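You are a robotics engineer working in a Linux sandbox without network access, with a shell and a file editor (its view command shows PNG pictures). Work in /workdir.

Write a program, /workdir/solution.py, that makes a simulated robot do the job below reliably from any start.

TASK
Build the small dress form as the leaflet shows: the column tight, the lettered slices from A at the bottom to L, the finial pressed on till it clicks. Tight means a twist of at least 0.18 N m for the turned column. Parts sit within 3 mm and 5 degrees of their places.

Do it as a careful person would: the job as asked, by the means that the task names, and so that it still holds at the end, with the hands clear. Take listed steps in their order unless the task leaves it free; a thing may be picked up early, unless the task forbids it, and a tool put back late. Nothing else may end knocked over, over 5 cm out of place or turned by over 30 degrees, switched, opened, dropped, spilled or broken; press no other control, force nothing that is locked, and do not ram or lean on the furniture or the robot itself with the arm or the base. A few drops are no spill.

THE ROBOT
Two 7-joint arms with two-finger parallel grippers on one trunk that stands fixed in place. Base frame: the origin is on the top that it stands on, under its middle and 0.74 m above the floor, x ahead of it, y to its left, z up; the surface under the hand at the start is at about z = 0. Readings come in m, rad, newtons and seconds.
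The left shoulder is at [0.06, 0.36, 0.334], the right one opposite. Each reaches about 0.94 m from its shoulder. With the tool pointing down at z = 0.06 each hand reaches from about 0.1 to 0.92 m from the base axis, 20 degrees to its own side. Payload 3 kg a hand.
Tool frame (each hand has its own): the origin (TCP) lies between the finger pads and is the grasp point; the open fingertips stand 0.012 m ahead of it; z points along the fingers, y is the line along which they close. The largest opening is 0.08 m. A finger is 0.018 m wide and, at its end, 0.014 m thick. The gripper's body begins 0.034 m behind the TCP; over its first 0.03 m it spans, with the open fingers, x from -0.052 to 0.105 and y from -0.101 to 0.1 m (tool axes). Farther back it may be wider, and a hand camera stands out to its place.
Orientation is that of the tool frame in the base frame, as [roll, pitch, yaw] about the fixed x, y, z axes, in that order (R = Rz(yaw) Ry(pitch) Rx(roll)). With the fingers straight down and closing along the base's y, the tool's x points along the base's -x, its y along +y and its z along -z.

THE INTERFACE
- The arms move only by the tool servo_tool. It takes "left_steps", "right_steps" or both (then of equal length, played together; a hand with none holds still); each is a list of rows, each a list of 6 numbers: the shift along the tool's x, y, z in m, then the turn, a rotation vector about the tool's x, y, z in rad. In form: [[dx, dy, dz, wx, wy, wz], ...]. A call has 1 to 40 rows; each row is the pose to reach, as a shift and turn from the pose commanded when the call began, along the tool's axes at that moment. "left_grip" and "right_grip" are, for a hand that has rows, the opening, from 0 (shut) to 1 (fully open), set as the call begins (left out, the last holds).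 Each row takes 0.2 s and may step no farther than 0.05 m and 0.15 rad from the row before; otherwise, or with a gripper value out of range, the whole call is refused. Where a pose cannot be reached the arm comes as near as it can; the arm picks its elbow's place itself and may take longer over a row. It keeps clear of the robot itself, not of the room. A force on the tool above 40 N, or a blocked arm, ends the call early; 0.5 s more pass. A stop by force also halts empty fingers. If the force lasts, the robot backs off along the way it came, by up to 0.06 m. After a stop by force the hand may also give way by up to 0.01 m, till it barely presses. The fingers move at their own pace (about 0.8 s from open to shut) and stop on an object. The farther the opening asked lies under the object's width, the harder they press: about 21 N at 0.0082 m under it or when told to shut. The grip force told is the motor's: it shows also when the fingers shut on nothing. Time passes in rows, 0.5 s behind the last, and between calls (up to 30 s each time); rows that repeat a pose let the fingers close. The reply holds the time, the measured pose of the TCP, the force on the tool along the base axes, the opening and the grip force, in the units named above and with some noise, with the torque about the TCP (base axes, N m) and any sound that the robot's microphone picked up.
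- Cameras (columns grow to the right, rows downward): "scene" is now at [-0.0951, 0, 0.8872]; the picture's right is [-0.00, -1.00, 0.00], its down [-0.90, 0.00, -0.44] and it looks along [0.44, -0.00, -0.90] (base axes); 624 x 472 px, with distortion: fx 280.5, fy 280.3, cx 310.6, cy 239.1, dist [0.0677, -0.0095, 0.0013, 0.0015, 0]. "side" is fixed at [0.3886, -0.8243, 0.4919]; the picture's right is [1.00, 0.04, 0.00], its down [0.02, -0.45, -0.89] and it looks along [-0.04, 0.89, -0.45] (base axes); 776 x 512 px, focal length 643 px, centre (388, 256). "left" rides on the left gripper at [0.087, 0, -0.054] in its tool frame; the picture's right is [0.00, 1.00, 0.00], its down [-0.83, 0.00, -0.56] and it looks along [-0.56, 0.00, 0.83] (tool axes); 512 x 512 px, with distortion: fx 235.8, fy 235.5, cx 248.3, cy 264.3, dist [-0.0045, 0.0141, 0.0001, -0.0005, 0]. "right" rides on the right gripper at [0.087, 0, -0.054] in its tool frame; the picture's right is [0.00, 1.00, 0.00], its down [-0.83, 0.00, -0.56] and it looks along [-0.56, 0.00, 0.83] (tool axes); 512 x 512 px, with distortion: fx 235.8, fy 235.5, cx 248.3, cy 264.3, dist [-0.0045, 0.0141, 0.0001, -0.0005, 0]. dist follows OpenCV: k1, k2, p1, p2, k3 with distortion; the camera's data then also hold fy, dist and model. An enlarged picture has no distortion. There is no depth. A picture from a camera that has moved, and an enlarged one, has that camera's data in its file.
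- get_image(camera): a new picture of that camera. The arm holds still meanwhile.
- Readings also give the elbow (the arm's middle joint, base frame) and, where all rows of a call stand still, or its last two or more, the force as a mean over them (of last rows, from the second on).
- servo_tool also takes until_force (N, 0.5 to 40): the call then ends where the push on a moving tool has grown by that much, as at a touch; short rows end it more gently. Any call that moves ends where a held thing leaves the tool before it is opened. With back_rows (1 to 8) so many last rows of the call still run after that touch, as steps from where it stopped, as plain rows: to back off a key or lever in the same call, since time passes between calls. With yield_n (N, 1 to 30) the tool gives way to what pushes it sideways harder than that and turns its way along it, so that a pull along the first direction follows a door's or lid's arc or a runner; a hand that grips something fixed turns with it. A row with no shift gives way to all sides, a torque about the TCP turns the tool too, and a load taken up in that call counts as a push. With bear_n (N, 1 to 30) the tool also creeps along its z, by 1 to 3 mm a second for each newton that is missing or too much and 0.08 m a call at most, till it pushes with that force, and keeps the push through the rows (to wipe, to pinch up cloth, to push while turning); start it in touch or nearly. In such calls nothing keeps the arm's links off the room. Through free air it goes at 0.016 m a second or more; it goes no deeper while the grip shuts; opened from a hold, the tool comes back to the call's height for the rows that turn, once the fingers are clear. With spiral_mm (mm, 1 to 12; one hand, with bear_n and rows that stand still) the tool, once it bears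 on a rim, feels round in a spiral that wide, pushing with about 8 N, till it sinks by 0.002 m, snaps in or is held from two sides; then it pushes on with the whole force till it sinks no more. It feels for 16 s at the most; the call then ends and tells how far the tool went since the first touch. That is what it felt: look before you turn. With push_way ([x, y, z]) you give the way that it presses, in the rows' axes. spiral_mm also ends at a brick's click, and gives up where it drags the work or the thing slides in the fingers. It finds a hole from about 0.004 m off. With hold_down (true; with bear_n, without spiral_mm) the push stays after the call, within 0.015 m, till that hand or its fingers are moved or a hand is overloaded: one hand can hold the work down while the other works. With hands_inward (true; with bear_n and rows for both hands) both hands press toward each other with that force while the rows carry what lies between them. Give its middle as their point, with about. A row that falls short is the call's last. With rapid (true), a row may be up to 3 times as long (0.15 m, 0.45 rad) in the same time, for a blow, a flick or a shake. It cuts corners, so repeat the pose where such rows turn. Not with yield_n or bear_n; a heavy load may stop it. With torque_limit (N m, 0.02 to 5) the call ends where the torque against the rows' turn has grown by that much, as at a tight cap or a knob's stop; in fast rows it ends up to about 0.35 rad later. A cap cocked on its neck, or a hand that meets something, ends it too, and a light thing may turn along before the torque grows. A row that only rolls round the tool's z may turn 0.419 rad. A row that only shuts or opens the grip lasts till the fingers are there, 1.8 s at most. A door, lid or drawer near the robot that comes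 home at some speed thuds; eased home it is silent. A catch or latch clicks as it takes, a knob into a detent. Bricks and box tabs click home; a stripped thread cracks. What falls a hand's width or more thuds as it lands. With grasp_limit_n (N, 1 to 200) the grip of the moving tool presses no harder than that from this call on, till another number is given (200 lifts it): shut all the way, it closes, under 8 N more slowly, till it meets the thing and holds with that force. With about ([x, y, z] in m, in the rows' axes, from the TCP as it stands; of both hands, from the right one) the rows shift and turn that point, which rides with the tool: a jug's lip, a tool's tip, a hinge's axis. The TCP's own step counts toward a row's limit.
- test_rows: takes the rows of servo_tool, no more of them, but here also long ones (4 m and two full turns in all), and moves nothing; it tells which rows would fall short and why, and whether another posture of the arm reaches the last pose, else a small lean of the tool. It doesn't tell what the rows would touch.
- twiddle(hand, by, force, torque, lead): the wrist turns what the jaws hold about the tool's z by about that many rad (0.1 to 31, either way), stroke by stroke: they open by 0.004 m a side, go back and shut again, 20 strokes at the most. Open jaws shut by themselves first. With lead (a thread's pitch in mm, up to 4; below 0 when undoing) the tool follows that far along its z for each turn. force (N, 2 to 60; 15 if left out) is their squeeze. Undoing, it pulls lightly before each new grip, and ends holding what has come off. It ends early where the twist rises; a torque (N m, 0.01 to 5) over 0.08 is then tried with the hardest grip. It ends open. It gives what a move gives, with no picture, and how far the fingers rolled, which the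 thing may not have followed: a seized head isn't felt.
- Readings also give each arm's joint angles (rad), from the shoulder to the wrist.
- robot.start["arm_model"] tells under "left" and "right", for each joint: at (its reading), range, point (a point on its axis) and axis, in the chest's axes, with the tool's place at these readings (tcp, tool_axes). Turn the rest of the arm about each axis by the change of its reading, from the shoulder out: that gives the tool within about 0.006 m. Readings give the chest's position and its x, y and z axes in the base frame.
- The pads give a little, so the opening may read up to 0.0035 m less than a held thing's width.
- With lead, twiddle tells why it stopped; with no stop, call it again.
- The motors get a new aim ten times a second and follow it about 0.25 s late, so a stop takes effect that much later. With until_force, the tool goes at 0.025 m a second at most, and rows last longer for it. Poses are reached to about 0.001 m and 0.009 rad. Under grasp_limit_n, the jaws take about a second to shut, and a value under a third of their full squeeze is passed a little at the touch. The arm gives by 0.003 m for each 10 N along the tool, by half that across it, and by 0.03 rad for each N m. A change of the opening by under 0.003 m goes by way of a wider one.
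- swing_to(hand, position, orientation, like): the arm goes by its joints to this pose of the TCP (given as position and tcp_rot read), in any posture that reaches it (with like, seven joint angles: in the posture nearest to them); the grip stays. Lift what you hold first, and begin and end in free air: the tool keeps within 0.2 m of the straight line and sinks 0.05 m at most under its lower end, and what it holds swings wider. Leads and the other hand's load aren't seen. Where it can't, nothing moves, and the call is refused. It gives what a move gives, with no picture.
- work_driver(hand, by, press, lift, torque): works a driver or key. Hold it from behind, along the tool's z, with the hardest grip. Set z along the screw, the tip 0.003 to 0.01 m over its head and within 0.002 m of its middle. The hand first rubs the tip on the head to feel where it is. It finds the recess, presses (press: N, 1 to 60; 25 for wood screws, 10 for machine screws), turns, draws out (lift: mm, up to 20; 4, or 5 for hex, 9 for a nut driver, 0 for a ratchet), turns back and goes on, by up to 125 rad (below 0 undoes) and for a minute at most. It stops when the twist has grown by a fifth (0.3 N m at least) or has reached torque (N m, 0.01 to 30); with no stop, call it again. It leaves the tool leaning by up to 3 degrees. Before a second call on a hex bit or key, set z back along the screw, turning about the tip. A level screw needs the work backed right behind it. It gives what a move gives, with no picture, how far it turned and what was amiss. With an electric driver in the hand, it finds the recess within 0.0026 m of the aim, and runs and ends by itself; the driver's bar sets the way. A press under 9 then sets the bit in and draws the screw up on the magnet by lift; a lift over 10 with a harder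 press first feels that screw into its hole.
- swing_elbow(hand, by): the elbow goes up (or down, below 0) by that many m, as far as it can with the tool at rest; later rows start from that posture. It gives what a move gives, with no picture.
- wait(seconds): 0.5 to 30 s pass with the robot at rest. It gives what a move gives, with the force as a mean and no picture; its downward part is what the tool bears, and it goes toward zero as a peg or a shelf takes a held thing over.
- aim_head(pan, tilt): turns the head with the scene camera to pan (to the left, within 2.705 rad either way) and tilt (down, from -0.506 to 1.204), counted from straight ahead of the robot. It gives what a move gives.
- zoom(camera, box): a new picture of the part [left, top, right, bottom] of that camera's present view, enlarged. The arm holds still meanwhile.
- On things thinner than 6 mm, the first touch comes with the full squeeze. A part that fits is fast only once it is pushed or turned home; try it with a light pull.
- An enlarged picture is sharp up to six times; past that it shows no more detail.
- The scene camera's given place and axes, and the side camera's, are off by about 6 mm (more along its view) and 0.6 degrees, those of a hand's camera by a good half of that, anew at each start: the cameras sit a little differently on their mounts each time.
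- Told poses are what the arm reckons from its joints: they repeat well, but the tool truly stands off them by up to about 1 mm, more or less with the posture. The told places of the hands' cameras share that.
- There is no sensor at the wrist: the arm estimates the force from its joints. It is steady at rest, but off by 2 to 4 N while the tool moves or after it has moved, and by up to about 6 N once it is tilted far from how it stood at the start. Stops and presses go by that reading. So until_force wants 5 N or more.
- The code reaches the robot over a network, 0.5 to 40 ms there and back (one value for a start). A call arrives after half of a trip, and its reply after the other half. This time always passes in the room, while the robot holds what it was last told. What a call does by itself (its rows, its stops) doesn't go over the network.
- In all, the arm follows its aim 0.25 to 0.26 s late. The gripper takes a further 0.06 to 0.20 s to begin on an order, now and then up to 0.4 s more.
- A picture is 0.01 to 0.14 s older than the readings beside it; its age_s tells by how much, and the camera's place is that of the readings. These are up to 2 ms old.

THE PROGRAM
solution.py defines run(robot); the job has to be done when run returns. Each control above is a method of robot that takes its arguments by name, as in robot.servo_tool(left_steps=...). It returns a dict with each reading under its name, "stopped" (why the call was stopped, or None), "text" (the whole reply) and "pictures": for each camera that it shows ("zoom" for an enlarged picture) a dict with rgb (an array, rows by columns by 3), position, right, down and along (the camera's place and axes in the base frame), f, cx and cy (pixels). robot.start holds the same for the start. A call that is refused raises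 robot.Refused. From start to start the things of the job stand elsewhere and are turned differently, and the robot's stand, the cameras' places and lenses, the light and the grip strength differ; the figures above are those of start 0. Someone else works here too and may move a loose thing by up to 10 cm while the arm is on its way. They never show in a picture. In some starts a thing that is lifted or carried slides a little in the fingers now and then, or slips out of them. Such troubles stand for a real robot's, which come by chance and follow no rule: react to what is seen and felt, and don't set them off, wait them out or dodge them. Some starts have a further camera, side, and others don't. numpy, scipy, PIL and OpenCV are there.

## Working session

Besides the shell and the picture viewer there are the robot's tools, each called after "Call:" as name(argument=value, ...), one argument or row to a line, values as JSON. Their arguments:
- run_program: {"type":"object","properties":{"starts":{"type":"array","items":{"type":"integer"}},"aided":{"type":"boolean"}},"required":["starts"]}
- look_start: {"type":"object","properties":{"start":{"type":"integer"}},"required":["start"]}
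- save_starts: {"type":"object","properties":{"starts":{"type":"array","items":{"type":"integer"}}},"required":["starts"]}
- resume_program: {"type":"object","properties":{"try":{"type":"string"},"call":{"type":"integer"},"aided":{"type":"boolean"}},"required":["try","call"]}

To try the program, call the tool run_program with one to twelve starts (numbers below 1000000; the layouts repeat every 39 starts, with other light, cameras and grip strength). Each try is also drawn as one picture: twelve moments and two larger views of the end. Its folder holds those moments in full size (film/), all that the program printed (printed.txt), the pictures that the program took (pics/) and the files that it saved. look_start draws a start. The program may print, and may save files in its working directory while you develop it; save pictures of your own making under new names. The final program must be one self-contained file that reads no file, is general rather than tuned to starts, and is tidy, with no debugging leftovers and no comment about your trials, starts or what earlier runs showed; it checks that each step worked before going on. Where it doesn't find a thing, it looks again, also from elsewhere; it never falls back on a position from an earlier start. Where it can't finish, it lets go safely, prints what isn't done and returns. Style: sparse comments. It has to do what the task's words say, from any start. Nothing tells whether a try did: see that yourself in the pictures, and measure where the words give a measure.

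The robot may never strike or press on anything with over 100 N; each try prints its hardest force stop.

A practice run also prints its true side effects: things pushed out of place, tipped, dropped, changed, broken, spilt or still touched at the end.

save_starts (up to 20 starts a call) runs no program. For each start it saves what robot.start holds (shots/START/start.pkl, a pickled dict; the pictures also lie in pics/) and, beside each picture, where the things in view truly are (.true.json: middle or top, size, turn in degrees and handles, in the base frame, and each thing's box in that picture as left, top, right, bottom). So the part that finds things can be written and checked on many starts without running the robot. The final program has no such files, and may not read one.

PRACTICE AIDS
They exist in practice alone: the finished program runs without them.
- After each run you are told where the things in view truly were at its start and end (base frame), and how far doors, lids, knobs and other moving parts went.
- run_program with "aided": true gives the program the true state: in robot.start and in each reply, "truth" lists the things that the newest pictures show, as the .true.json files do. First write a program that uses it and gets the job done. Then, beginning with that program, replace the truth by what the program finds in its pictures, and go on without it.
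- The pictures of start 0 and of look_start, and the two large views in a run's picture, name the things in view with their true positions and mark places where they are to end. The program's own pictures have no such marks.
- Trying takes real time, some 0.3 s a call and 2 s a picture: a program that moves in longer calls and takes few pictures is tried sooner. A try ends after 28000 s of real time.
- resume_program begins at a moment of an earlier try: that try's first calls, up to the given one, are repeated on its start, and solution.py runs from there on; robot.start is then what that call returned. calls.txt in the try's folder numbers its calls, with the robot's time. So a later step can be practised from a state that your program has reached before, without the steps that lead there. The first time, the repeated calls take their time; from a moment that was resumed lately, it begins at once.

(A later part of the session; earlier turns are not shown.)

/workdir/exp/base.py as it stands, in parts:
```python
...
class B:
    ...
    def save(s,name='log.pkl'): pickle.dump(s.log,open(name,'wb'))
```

Call:
run_program(
  starts=[0],
  aided=true,
)

```text
start 0: the program ran to its end; ended at 159 s after 151 calls; force stops 2, the hardest at 40 N; side effects: none; picture: runs/004_start0/film.png
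truly, at the start (base frame, m): form foot middle [0.386, 0.033, 0.022], turned -92.0 degrees; column collar middle [0.149, 0.033, 0.005], turned -37.0 degrees; hip plate middle [0.499, 0.021, 0.011], turned -99.0 degrees; form slice middle [0.327, 0.205, 0.01], turned -94.0 degrees; form slice middle [0.145, -0.217, 0.01], turned -155.0 degrees; form slice middle [0.233, 0.172, 0.01], turned 80.0 degrees; form slice middle [0.35, -0.163, 0.01], turned -96.0 degrees; form slice middle [0.524, 0.29, 0.01], turned -88.0 degrees; form slice middle [0.57, -0.25, 0.01], turned 63.0 degrees; form slice middle [0.472, 0.177, 0.01], turned 6.0 degrees; form slice middle [0.256, -0.157, 0.01], turned 110.0 degrees; form slice middle [0.381, 0.314, 0.01], turned 79.0 degrees; form slice middle [0.281, -0.302, 0.01], turned 76.0 degrees; form slice middle [0.255, 0.078, 0.01], turned 165.0 degrees; form slice middle [0.486, -0.09, 0.011], turned -110.0 degrees; form neck middle [0.473, 0.362, 0.019], turned 3.0 degrees
truly, at the end (base frame, m): form foot middle [0.386, 0.033, 0.022], turned -92.0 degrees; column collar middle [0.149, 0.033, 0.005], turned -37.0 degrees; hip plate middle [0.499, 0.021, 0.011], turned -99.0 degrees; form slice middle [0.327, 0.205, 0.01], turned -94.0 degrees; form slice middle [0.145, -0.217, 0.01], turned -155.0 degrees; form slice middle [0.233, 0.172, 0.01], turned 80.0 degrees; form slice middle [0.35, -0.163, 0.01], turned -96.0 degrees; form slice middle [0.524, 0.29, 0.01], turned -88.0 degrees; form slice middle [0.57, -0.25, 0.01], turned 63.0 degrees; form slice middle [0.472, 0.177, 0.01], turned 6.0 degrees; form slice middle [0.256, -0.157, 0.01], turned 110.0 degrees; form slice middle [0.381, 0.314, 0.01], turned 79.0 degrees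; form slice middle [0.281, -0.302, 0.01], turned 76.0 degrees; form slice middle [0.255, 0.078, 0.01], turned 165.0 degrees; form slice middle [0.486, -0.09, 0.011], turned -110.0 degrees; form neck middle [0.473, 0.362, 0.019], turned 3.0 degrees
l 1.2
   shot C 1.1 (512, 512, 3) 
t151.1 left [0.1579 0.0649 0.0947] err [ 8.3 11.9 -0.3] [  2.  -1. 162.] F [1.9, 1.1, -1.0] [-0.01, 0.26, -0.02] gap 0.0801 0.1  real 3.1
time: 151.1
left_position: [0.1579, 0.0649, 0.0947]
left_tcp_rot: [3.14, -0.002, 1.704]
left_contact_force: [1.9, 1.1, -1.0]
left_torque: [-0.01, 0.26, -0.02]
left_finger_gap: 0.0801
left_grasp_force: 0.1
left_joint angles: [0.017, -1.171, 1.655, 2.861, 1.531, 1.164, -1.115]
left_elbow: [-0.2351, 0.283, 0.451]
left hand out of reach, approached as far as the arm can: row 11 (row 11: the arm would meet the robot's body; short by 0.003 m and 0.035 rad)
right_position: [0.3508, -0.3499, 0.2494]
right_tcp_rot: [3.138, -0.003, -3.14]
right_contact_force: [0.8, 1.0, 1.1]
right_torque: [-0.06, 0.15, 0.16]
right_finger_gap: 0.0801
right_grasp_force: 0.1
right_joint angles: [-0.826, -1.091, 0.911, 2.894, 0.833, 1.257, -0.623]
right_elbow: [-0.0662, -0.127, 0.525]
left joints allow a turn about the tool's z of: [2.443, -1.047]
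chest position: [0.0, 0.0, 0.334]
chest axes: [[1.0, 0.0, 0.0], [0.0, 1.0, 0.0], [0.0, 0.0, 1.0]]
head pan, tilt: [0.0, 1.11]
stops so far: 2, the hardest at 40 N
   shot collar 1.1 (512, 512, 3) 
t154.5 left [0.1594 0.0346 0.0953] err [0.4 1.2 0.3] [-2. -0.  0.] F [0.5, 3.0, 0.2] [-0.34, 0.14, 0.01] gap 0.0801 0.1  real 3.2
   shot collar 1.0 (512, 512, 3) 
t159.2 left [0.3184 0.2993 0.2241] err [-31.6 -50.7 -25.9] [  -5.    1. -509.] F [-1.7, 0.1, -0.8] [-0.04, -0.17, 0.06] gap 0.0801 0.2  real 3.1
time: 159.2
left_position: [0.3184, 0.2993, 0.2241]
left_tcp_rot: [-3.136, 0.0, 2.633]
left_contact_force: [-1.7, 0.1, -0.8]
left_torque: [-0.04, -0.17, 0.06]
left_finger_gap: 0.0801
left_grasp_force: 0.2
left_joint angles: [-0.766, -1.459, 1.11, 2.962, 1.101, 1.545, -1.114]
left_elbow: [-0.112, 0.0919, 0.406]
left hand out of reach, approached as far as the arm can: row 21 (row 21: the arm would meet the robot's body; short by 0.016 m and 0.122 rad)
right_position: [0.3509, -0.3498, 0.2494]
right_tcp_rot: [3.138, -0.003, -3.14]
right_contact_force: [-0.7, 0.9, 1.8]
right_torque: [-0.06, -0.13, -0.05]
right_finger_gap: 0.0801
right_grasp_force: 0.0
right_joint angles: [-0.826, -1.091, 0.911, 2.894, 0.833, 1.257, -0.623]
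right_elbow: [-0.0662, -0.127, 0.525]
left joints allow a turn about the tool's z of: [2.793, 0.0]
chest position: [0.0, 0.0, 0.334]
chest axes: [[1.0, 0.0, 0.0], [0.0, 1.0, 0.0], [0.0, 0.0, 1.0]]
head pan, tilt: [0.0, 1.11]
stops so far: 2, the hardest at 40 N
```

```bash
cd /workdir; d=$(ls -d runs/* | tail -1); ls $d; grep -v shot $d/printed.txt | cut -c1-170 | head -24; grep shot $d/printed.txt | head -3
```

```text
calls.txt
film
film.png
log.pkl
pics
printed.txt
solution.py
t2.4 left [0.4497 0.3999 0.33  ] err [-0.3 -0.1  0. ] [-4. -3. -0.] F [0.5, 1.0, 0.0] [-0.03, 0.04, 0.09] gap 0.0801 0.0  real 1.4
t3.1 right [ 0.4497 -0.3002  0.2797] err [-0.3 -0.2 -0.3] [ 2. -2.  2.] F [0.4, 1.5, 1.5] [0.04, 0.02, 0.06] gap 0.0801 0.0  real 0.5
t5.1 right [ 0.5485 -0.2394  0.1095] err [-9.1 -5.1 14.5] [ 6.  7. 71.] F [-1.6, 1.1, 1.5] [-0.05, -0.07, -0.03] gap 0.0801 0.0 stopped in row 7 (right hand): the force o
time: 5.1
left_position: [0.45, 0.3998, 0.3303]
left_tcp_rot: [-3.141, 0.0, -3.142]
left_contact_force: [0.4, 1.8, -0.8]
left_torque: [-0.13, 0.04, -0.06]
left_finger_gap: 0.0801
left_grasp_force: 0.1
left_joint angles: [0.009, -0.478, -0.103, 2.557, -0.054, 1.061, -0.056]
left_elbow: [-0.012, 0.369, 0.6519]
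right_position: [0.5485, -0.2394, 0.1095]
right_tcp_rot: [-3.14, -0.009, 2.313]
right_contact_force: [-1.6, 1.1, 1.5]
right_torque: [-0.05, -0.07, -0.03]
right_finger_gap: 0.0801
right_grasp_force: 0.0
right_joint angles: [0.08, 0.271, 0.154, 2.384, -0.072, 0.497, 1.119]
right_elbow: [0.222, -0.335, 0.6169]
right joints allow a turn about the tool's z of: [1.047, -5.411]
chest position: [0.0, 0.0, 0.334]
chest axes: [[1.0, 0.0001, 0.0], [-0.0001, 1.0, 0.0], [0.0, 0.0, 1.0]]
head pan, tilt: [0.0, 1.11]
   shot F 1.6 (512, 512, 3) ['stopped', 'text', '4.87 times; it has an f, cx and cy of its own', 'truth', 'pictures']
   shot F 1.1 (512, 512, 3) ['stopped', 'text', '4.22 times; it has an f, cx and cy of its own', 'truth', 'pictures']
   shot F 1.0 (512, 512, 3) ['stopped', 'text', '3.70 times; it has an f, cx and cy of its own', 'truth', 'pictures']
```

```bash
cd /workdir; d=runs/004_start0; grep -E "^t[0-9]|reach" $d/printed.txt | sed 's/gap 0.0801//; s/  */ /g' | cut -c1-260 | awk 'NR<14 || /stopped|reach/'; python3 -c "
import pickle
from PIL import Image
L=pickle.load(open('$d/log.pkl','rb'))
print([(i,l['tag']) for i,l in enumerate(L)])
sel=[i for i,l in enumerate(L) if l['tag'] in ('column','I','hip','foot')]
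M=Image.new('RGB',(4*400,4*400))
for k,i in enumerate(sel): M.paste(Image.fromarray(L[i]['pic']['rgb']).resize((400,400),Image.LANCZOS),(k%4*400,k//4*400))
M.save('tmp/a.png')
"
```

```text
t2.4 left [0.4497 0.3999 0.33 ] err [-0.3 -0.1 0. ] [-4. -3. -0.] F [0.5, 1.0, 0.0] [-0.03, 0.04, 0.09] 0.0 real 1.4
t3.1 right [ 0.4497 -0.3002 0.2797] err [-0.3 -0.2 -0.3] [ 2. -2. 2.] F [0.4, 1.5, 1.5] [0.04, 0.02, 0.06] 0.0 real 0.5
t5.1 right [ 0.5485 -0.2394 0.1095] err [-9.1 -5.1 14.5] [ 6. 7. 71.] F [-1.6, 1.1, 1.5] [-0.05, -0.07, -0.03] 0.0 stopped in row 7 (right hand): the force on the tool passed its limit at 40 N (the readings are from after the stop); the commanded pose is now t
t6.9 right [ 0.5706 -0.2503 0.0953] err [ 0.6 -0.3 0.3] [-8. 8. 2.] F [0.1, 1.5, 2.0] [-0.17, 0.09, 0.06] 0.2 real 1.3
t8.0 right [ 0.6072 -0.2498 0.0954] err [-12.8 0.2 0.4] [-6. 13. 4.] F [-0.4, 0.9, 2.4] [-0.19, 0.06, 0.02] 0.1 stopped in row 2 (right hand): the force on the tool passed its limit at 40 N (the readings are from after the stop); the commanded pose is now the 
t10.9 right [ 0.57 -0.2699 0.0958] err [-0.6 0.1 0.8] [-2. -6. -2.] F [0.2, 0.3, 1.6] [0.05, 0.11, 0.0] 0.1 real 2.0
t13.7 right [ 0.4342 -0.2803 0.0949] err [-0.8 -0.9 -0.1] [-6. -9. 2.] F [0.1, 1.2, 0.6] [0.0, 0.14, -0.09] 0.1 real 1.9
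t16.4 right [ 0.4247 -0.2984 0.0946] err [-0.9 0.6 -0.4] [-2. -2. -8.] F [0.7, 2.3, 0.9] [-0.16, 0.22, 0.03] 0.1 real 1.9
t19.3 right [ 0.4747 -0.2791 0.0952] err [-0.3 -0.1 0.2] [ 0. -0. -2.] F [-0.6, 1.6, 1.3] [-0.08, -0.01, 0.1] 0.0 real 2.2
t20.3 right [ 0.4247 -0.2801 0.0949] err [-0.3 -1.1 -0.1] [ 2. -4. -4.] F [0.6, 1.6, 2.2] [-0.05, 0.12, -0.07] 0.0 real 0.6
t22.3 right [ 0.3106 -0.2967 0.095 ] err [29.6 5.3 0. ] [-1. -2. -4.] F [-0.3, 0.2, 0.8] [0.0, 0.08, -0.05] 0.1 real 1.6
right hand out of reach, approached as far as the arm can: row 4 (row 4: joint 4 at its end (1 is at the shoulder); short by 0.031 m and 0.0 rad)
t23.1 right [ 0.3311 -0.3025 0.0949] err [ 0.1 -0.5 -0.1] [-1. 0. -4.] F [-1.2, 0.4, 1.3] [-0.08, -0.05, -0.01] 0.1 real 0.6
right hand out of reach, approached as far as the arm can: row 6 (row 6: the arm would meet the robot's body; short by 0.005 m and 0.14 rad)
right hand out of reach, approached as far as the arm can: row 1 (row 1: the arm would meet the robot's body; short by 0.001 m and 0.07 rad)
right hand out of reach, approached as far as the arm can: row 1 (row 1: joint 4 at its end (1 is at the shoulder); short by 0.011 m and 0.14 rad)
right hand out of reach, approached as far as the arm can: row 1 (row 1: joint 4 at its end (1 is at the shoulder); short by 0.026 m and 0.122 rad)
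right hand out of reach, approached as far as the arm can: row 1 (row 1: joint 4 at its end (1 is at the shoulder); short by 0.031 m and 0.122 rad)
left hand out of reach, approached as far as the arm can: row 6 (row 6: joint 4 at its end (1 is at the shoulder); short by 0.004 m and 0.14 rad)
left hand out of reach, approached as far as the arm can: row 11 (row 11: the arm would meet the robot's body; short by 0.003 m and 0.035 rad)
left hand out of reach, approached as far as the arm can: row 21 (row 21: the arm would meet the robot's body; short by 0.016 m and 0.122 rad)
[(0, 'F'), (1, 'F'), (2, 'F'), (3, 'F'), (4, 'finial'), (5, 'finial'), (6, 'finial'), (7, 'finial'), (8, 'J'), (9, 'J'), (10, 'J'), (11, 'J'), (12, 'B'), (13, 'B'), (14, 'B'), (15, 'H'), (16, 'H'), (17, 'H'), (18, 'H'), (19, 'column'), (20, 'column'), (21, 'column'), (22, 'column'), (23, 'D'), (24, 'D'), (25, 'D'), (26, 'D'), (27, 'L'), (28, 'L'), (29, 'L'), (30, 'L'), (31, 'E'), (32, 'E'), (33, 'E'), (34, 'E'), (35, 'neck'), (36, 'neck'), (37, 'neck'), (38, 'neck'), (39, 'ring'), (40, 'ring'), (41, 'ring'), (42, 'ring'), (43, 'I'), (44, 'I'), (45, 'I'), (46, 'I'), (47, 'A'), (48, 'A'), (49, 'A'), (50, 'A'), (51, 'G'), (52, 'G'), (53, 'G'), (54, 'G'), (55, 'hip'), (56, 'hip'), (57, 'hip'), (58, 'hip'), (59, 'foot'), (60, 'foot'), (61, 'foot'), (62, 'foot'), (63, 'K'), (64, 'K'), (65, 'K'), (66, 'K'), (67, 'C'), (68, 'C'), (69, 'C'), (70, 'C'), (71, 'collar'), (72, 'collar')]
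```

View /workdir/tmp/a.png

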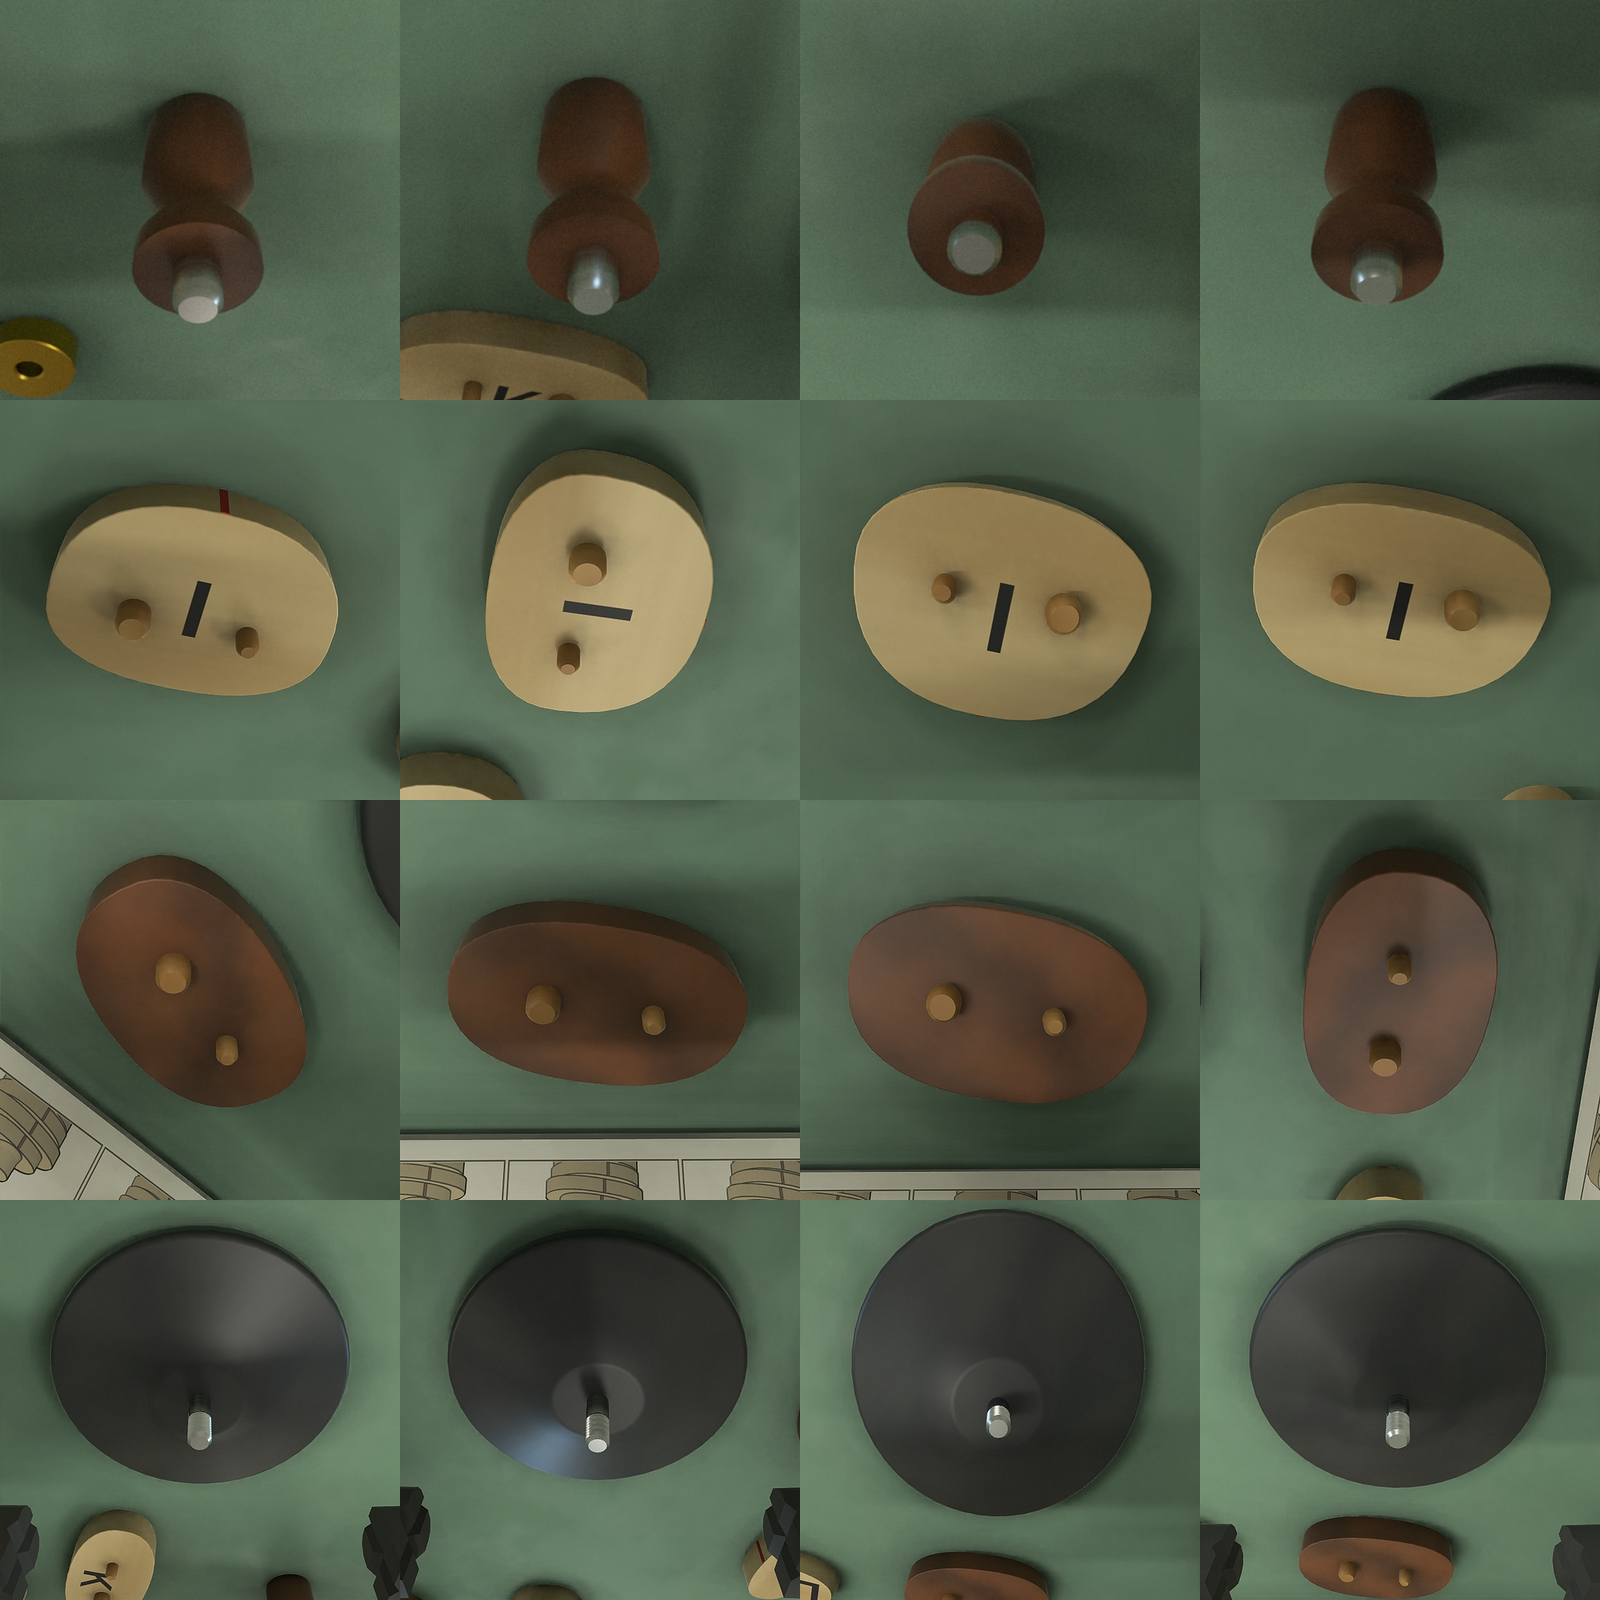

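View /workdir/runs/004_start0/film.png

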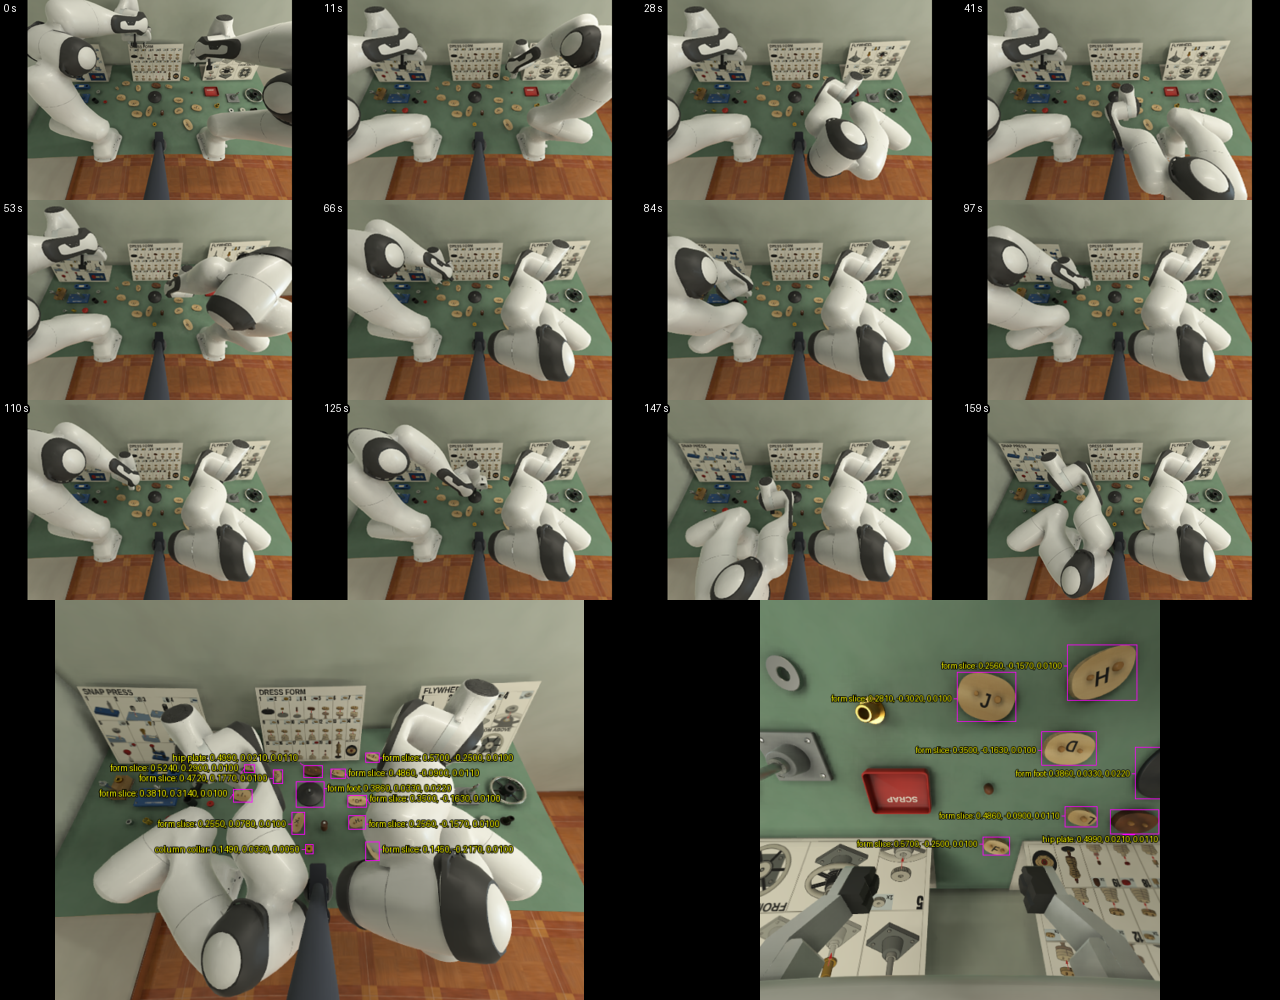

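```bash
cd /workdir; fc-list 2>/dev/null | head; cat > exp/cal1.py <<'EOF'
import pickle,numpy as np,cv2
from scipy.optimize import least_squares
from scipy.spatial.transform import Rotation as Rot
from PIL import Image
L=pickle.load(open('runs/004_start0/log.pkl','rb'))
import json
T=json.load(open('shots/0/pics/000_scene.true.json'))['things']
names=['foot','collar','hip']+list('ABCDEFGHIJKL')+['neck']
TR=dict(zip(names,T))
def cam(pic,e):
    R=np.array([pic['right'],pic['down'],pic['along']]).T
    u,_,vt=np.linalg.svd(R);R=u@vt
    return pic['position']+R@e[:3],R@Rot.from_rotvec(e[3:]).as_matrix()
def proj(pic,e,X):
    p,R=cam(pic,e);x=(X-p)@R
    return x[...,:2]/x[...,2:]*pic['f']+[pic['cx'],pic['cy']]
def rect(pic,e,c,yaw,z,half,res):
    g=np.arange(-half,half,res);X,Y=np.meshgrid(g,-g)
    P=np.stack([c[0]+X*np.cos(yaw)-Y*np.sin(yaw),c[1]+X*np.sin(yaw)+Y*np.cos(yaw),X*0+z],-1)
    uv=proj(pic,e,P).astype(np.float32)
    return cv2.remap(pic['rgb'],uv[...,0],uv[...,1],cv2.INTER_LINEAR),P
if __name__=='__main__':
  E={}
  for h in('left','right'):
    obs=[]
    for l in L:
        if l['hand']!=h or len(l['tag'])>1: continue
        t=TR[l['tag']]
        im,P=rect(l['pic'],np.zeros(6),t['centre'],0,0.012,0.03,0.0002)
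        g=im[...,0].astype(float); m=(g<0.42*np.median(g[100:200,100:200]))&(im[...,1]<im[...,0]*1.12+2)
        n,lab,st,ce=cv2.connectedComponentsWithStats(cv2.morphologyEx(m.astype(np.uint8),cv2.MORPH_OPEN,np.ones((5,5))))
        k=[i for i in range(1,n) if 600<st[i,4]<4500]
        if len(k)!=1: print('skip',l['tag'],st[1:,4]);continue
        obs.append((l,proj(l['pic'],np.zeros(6),P[lab==k[0]].mean(0))))
    tags=sorted({l['tag'] for l,_ in obs})
    def res(x):
        return np.concatenate([(proj(l['pic'],x[:6],np.r_[x[6+2*tags.index(l['tag']):][:2],0.012])-uv)/l['pic']['f']*130 for l,uv in obs]+[x[:3]/0.03,x[3:6]/0.06])
    s=least_squares(res,np.r_[np.zeros(6),np.concatenate([TR[t]['centre'][:2] for t in tags])],loss='soft_l1',f_scale=0.2)
    print(h,(s.x[:6]*1000).round(2),np.median(abs(s.fun)),abs(s.fun).max())
    E[h]=s.x[:6]
  pickle.dump(E,open('tmp/E0.pkl','wb'))
  M=Image.new('RGB',(5*384,3*384))
  for k,n in enumerate(list('ABCDEFGHIJKL')+['hip']):
    ls=[l for l in L if l['tag']==n]; t=TR[n]
    l=min(ls,key=lambda l:np.linalg.norm(l['pic']['position'][:2]-t['centre'][:2]))
    im,P=rect(l['pic'],E[l['hand']],t['centre'],np.radians(t['yaw']),0.012,0.048,0.00025)
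    im=im.copy();im[192,::4]=255;im[::4,192]=255
    M.paste(Image.fromarray(im),(k%5*384,k//5*384))
  M.save('tmp/a.png')
EOF
python3 exp/cal1.py
```

```text
skip K [3940  119   50  143 2664]
skip C [ 921 2432   36]
left [ 0.27 -0.65 -5.68 -0.94  0.91 -0.04] 0.03506600933985653 0.29284991583668846
skip F [  84 1675 2469]
skip B []
skip B []
skip B []
right [ 3.27 -2.93  0.21 -1.31 -2.08 -0.41] 0.07848379835385165 0.32384744420214556
```

View /workdir/tmp/a.png

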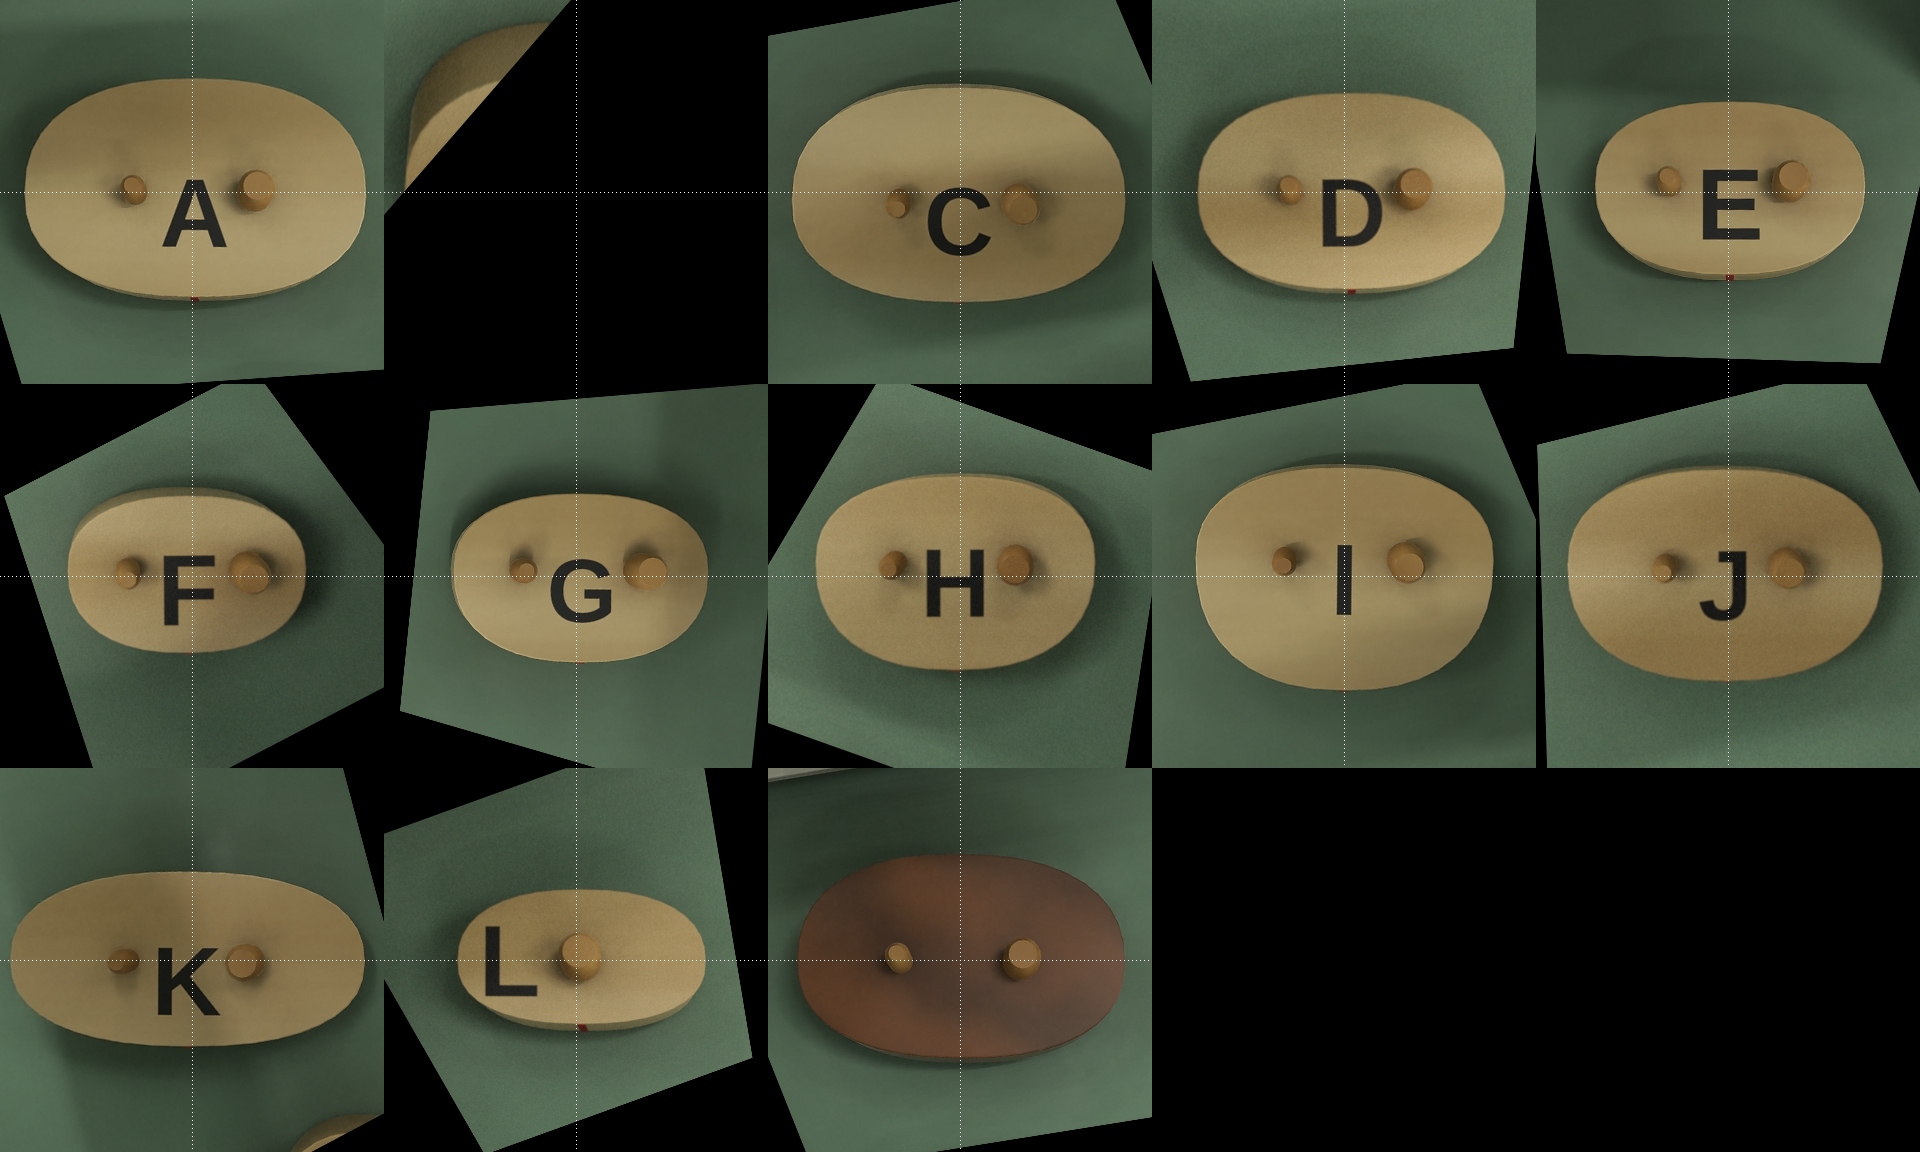

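```bash
cd /workdir; python3 -c "
import json,glob,pickle,numpy as np
from scipy.spatial.transform import Rotation as Rot
np.set_printoptions(suppress=True,linewidth=200)
sz=set()
for s in range(40):
    d=pickle.load(open(f'shots/{s}/start.pkl','rb'))
    T=json.load(open(f'shots/{s}/pics/000_scene.true.json'))['things']
    for t in T: sz.add((t['name'],tuple(t['size']),t['tilt']))
    P=d['pictures'];o=''
    for h in('left','right'):
        c=P[h];R=Rot.from_euler('xyz',d[h+'_tcp_rot']).as_matrix()
        o+=f\" {(R.T@(c['position']-d[h+'_position'])*1000).round().astype(int)}{(R.T@c['along']).round(2)} f{c['f']:.0f}\"
        if h=='left': o+=f\" {c['rgb'].shape[:2]} {c.get('model')} {c.get('dist',[0])[0]}\"
    c=P['scene']
    if s<14 or s==39: print(s,o,'| sc',c['position'].round(2),round(c['f']),c['rgb'].shape[:2],c.get('model'),c.get('dist',[0])[0],'side' in P,d['head pan, tilt'],d['arm_model']['left']['point'][0],d['chest position'][2],d['left_position'],d['right_position'])
print(sorted(sz))
"
```

```text
0  [ 86   0 -53][-0.56 -0.    0.83] f236 (512, 512) radial -0.0045 [ 87   0 -53][-0.56  0.    0.83] f236 | sc [-0.1   0.    0.89] 280 (472, 624) radial 0.0677 True [0.0, 1.11] [0.06, 0.36, 0.0] 0.334 [0.6642, 0.1468, 0.2945] [0.4789, -0.296, 0.2804]
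1  [ 87  -1 -53][-0.56 -0.    0.83] f236 (512, 512) radial -0.0045 [ 87   0 -53][-0.56  0.    0.83] f236 | sc [-0.1   0.01  0.89] 285 (472, 624) radial 0.0677 True [0.164, 1.134] [0.06, 0.36, 0.0] 0.334 [0.4913, 0.2769, 0.3436] [0.5282, -0.2008, 0.3267]
2  [ 86   1 -53][-0.56 -0.    0.83] f236 (512, 512) radial -0.0045 [ 86   0 -53][-0.56 -0.    0.83] f236 | sc [-0.1   0.02  0.89] 227 (472, 624) radial 0.0677 True [0.321, 1.14] [0.06, 0.36, 0.0] 0.3339 [0.5128, 0.3574, 0.2952] [0.5459, -0.1253, 0.2804]
3  [ 87   1 -53][-0.56  0.    0.83] f236 (512, 512) radial -0.0045 [ 86   0 -53][-0.56  0.    0.83] f236 | sc [-0.09  0.02  0.89] 258 (472, 624) radial 0.0677 True [0.325, 1.016] [0.06, 0.36, 0.0] 0.334 [0.5835, 0.2704, 0.2403] [0.539, -0.3019, 0.3331]
4  [ 86  -1 -53][-0.56 -0.    0.83] f236 (512, 512) radial -0.0045 [ 87   0 -53][-0.56 -0.    0.83] f236 | sc [-0.09  0.01  0.89] 244 (472, 624) radial 0.0677 True [0.134, 1.086] [0.06, 0.36, 0.0] 0.3341 [0.58, 0.368, 0.2392] [0.6514, -0.2279, 0.3206]
5  [ 87   0 -53][-0.56 -0.    0.83] f236 (512, 512) radial -0.0045 [ 87   0 -53][-0.56 -0.    0.83] f236 | sc [-0.1  -0.01  0.89] 317 (472, 624) radial 0.0677 True [-0.124, 1.131] [0.06, 0.36, 0.0] 0.3339 [0.5535, -0.0118, 0.2746] [0.4199, -0.434, 0.3328]
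6  [ 86   0 -53][-0.56 -0.    0.83] f236 (512, 512) radial -0.0045 [ 86   0 -53][-0.56 -0.    0.83] f236 | sc [-0.1   0.04  0.9 ] 271 (472, 624) radial 0.0677 True [0.599, 0.991] [0.06, 0.36, 0.0] 0.3342 [0.0684, 0.7798, 0.2713] [0.6547, 0.0046, 0.3028]
7  [ 86  -1 -53][-0.56 -0.    0.83] f236 (512, 512) radial -0.0045 [ 87   0 -53][-0.56 -0.    0.83] f236 | sc [-0.1  -0.    0.88] 238 (472, 624) radial 0.0677 True [-0.049, 1.15] [0.06, 0.36, 0.0] 0.334 [0.6202, 0.1126, 0.2649] [0.5335, -0.3725, 0.2469]
8  [ 87  -1 -53][-0.56  0.    0.83] f236 (512, 512) radial -0.0045 [ 87   0 -53][-0.56 -0.    0.83] f236 | sc [-0.1   0.    0.89] 304 (472, 624) radial 0.0677 True [0.021, 1.133] [0.06, 0.36, 0.0] 0.334 [0.6236, 0.0158, 0.2705] [0.4451, -0.3502, 0.3146]
9  [ 87   0 -53][-0.56  0.    0.83] f236 (512, 512) radial -0.0045 [ 87   0 -53][-0.56  0.    0.83] f236 | sc [-0.1  -0.01  0.89] 276 (472, 624) radial 0.0677 True [-0.089, 1.127] [0.06, 0.36, 0.0] 0.3341 [0.5556, 0.0752, 0.3345] [0.4452, -0.3429, 0.2485]
10  [ 86   1 -53][-0.56  0.    0.83] f236 (512, 512) radial -0.0045 [ 86   0 -53][-0.56  0.    0.83] f236 | sc [-0.1   0.01  0.88] 313 (472, 624) radial 0.0677 True [0.194, 1.189] [0.06, 0.36, 0.0] 0.334 [0.5928, 0.1821, 0.297] [0.5527, -0.2644, 0.256]
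11  [ 87   0 -53][-0.56 -0.    0.83] f236 (512, 512) radial -0.0045 [ 87   0 -53][-0.56 -0.    0.83] f236 | sc [-0.1   0.    0.88] 273 (472, 624) radial 0.0677 True [0.031, 1.159] [0.06, 0.36, 0.0] 0.3341 [0.5775, 0.0848, 0.3242] [0.492, -0.3609, 0.2999]
12  [ 87  -1 -53][-0.56  0.    0.83] f236 (512, 512) radial -0.0045 [ 87   0 -53][-0.56 -0.    0.83] f236 | sc [-0.1  -0.01  0.89] 228 (472, 624) radial 0.0677 True [-0.227, 1.103] [0.06, 0.36, 0.0] 0.3341 [0.6024, -0.0632, 0.3029] [0.4682, -0.5161, 0.3075]
13  [ 87   1 -53][-0.56  0.    0.83] f236 (512, 512) radial -0.0045 [ 86   1 -53][-0.56  0.    0.83] f236 | sc [-0.1  -0.01  0.89] 249 (472, 624) radial 0.0677 True [-0.122, 1.143] [0.06, 0.36, 0.0] 0.334 [0.5957, 0.0241, 0.3423] [0.4151, -0.4269, 0.334]
39  [ 87   1 -53][-0.56 -0.    0.83] f236 (512, 512) radial -0.0045 [ 87   0 -53][-0.56 -0.    0.83] f236 | sc [-0.1   0.    0.89] 272 (472, 624) radial 0.0677 True [0.012, 1.117] [0.06, 0.36, 0.0] 0.3339 [0.5762, 0.223, 0.2564] [0.6228, -0.3027, 0.2405]
[('column collar', (0.03, 0.03, 0.01), 0), ('form foot', (0.116, 0.116, 0.044), 0), ('form neck', (0.028, 0.028, 0.038), 0), ('form slice', (0.06, 0.04, 0.02), 0), ('form slice', (0.062, 0.034, 0.022), 0), ('form slice', (0.064, 0.042, 0.02), 0), ('form slice', (0.068, 0.044, 0.02), 0), ('form slice', (0.07, 0.048, 0.02), 0), ('form slice', (0.075, 0.056, 0.02), 0), ('form slice', (0.077, 0.049, 0.02), 0), ('form slice', (0.079, 0.053, 0.02), 0), ('form slice', (0.084, 0.054, 0.02), 0), ('form slice', (0.086, 0.055, 0.02), 0), ('form slice', (0.087, 0.056, 0.02), 0), ('form slice', (0.089, 0.044, 0.02), 0), ('hip plate', (0.082, 0.051, 0.021), 0)]
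```

```bash
cd /workdir; d=runs/004_start0; python3 -c "
import pickle,numpy as np
from PIL import Image
from scipy.spatial.transform import Rotation as Rot
L=pickle.load(open('$d/log.pkl','rb'))
for h in ('left','right'):
    X=np.array([np.r_[l['pose'][1].T@(l['pic']['position']-l['pose'][0]),Rot.from_matrix(l['pose'][1].T@np.array([l['pic'][k] for k in('right','down','along')]).T).as_rotvec()] for l in L if l['hand']==h])*1000
    print(X.mean(0).round(2),X.std(0).round(2)); print(X[:6].round(1))
sel=[4,5,6,35,36,38,39,71]
M=Image.new('RGB',(4*400,2*400))
for k,i in enumerate(sel): M.paste(Image.fromarray(L[i]['pic']['rgb']).crop((56,56,456,456)),(k%4*400,k//4*400))
M.save('tmp/a.png')
"
```

```text
[ 8.62700e+01  1.10000e-01 -5.26600e+01 -4.68410e+02 -4.67310e+02
  1.51823e+03] [0.73 0.68 0.16 0.8  0.81 0.69]
[[ 8.6200e+01 -9.0000e-01 -5.2700e+01 -4.6770e+02 -4.6770e+02  1.5185e+03]
 [ 8.5700e+01 -4.0000e-01 -5.2500e+01 -4.6980e+02 -4.6770e+02  1.5178e+03]
 [ 8.5600e+01 -4.0000e-01 -5.2700e+01 -4.6790e+02 -4.6870e+02  1.5180e+03]
 [ 8.6100e+01  9.0000e-01 -5.3000e+01 -4.6840e+02 -4.6740e+02  1.5178e+03]
 [ 8.7500e+01  3.0000e-01 -5.2600e+01 -4.6800e+02 -4.6660e+02  1.5192e+03]
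 [ 8.6300e+01  1.0000e+00 -5.2700e+01 -4.6890e+02 -4.6710e+02  1.5187e+03]]
[ 8.66700e+01 -1.40000e-01 -5.29100e+01 -4.67960e+02 -4.67440e+02
  1.51795e+03] [0.26 0.31 0.16 0.89 0.86 0.58]
[[ 8.6300e+01 -1.0000e-01 -5.3000e+01 -4.6830e+02 -4.6770e+02  1.5176e+03]
 [ 8.6400e+01 -4.0000e-01 -5.3000e+01 -4.6900e+02 -4.6730e+02  1.5178e+03]
 [ 8.6600e+01 -7.0000e-01 -5.3000e+01 -4.7020e+02 -4.6810e+02  1.5183e+03]
 [ 8.7100e+01 -1.0000e-01 -5.2600e+01 -4.6770e+02 -4.6700e+02  1.5188e+03]
 [ 8.6600e+01  6.0000e-01 -5.2500e+01 -4.6780e+02 -4.6810e+02  1.5186e+03]
 [ 8.7100e+01  1.0000e-01 -5.3000e+01 -4.6740e+02 -4.6750e+02  1.5184e+03]]
```

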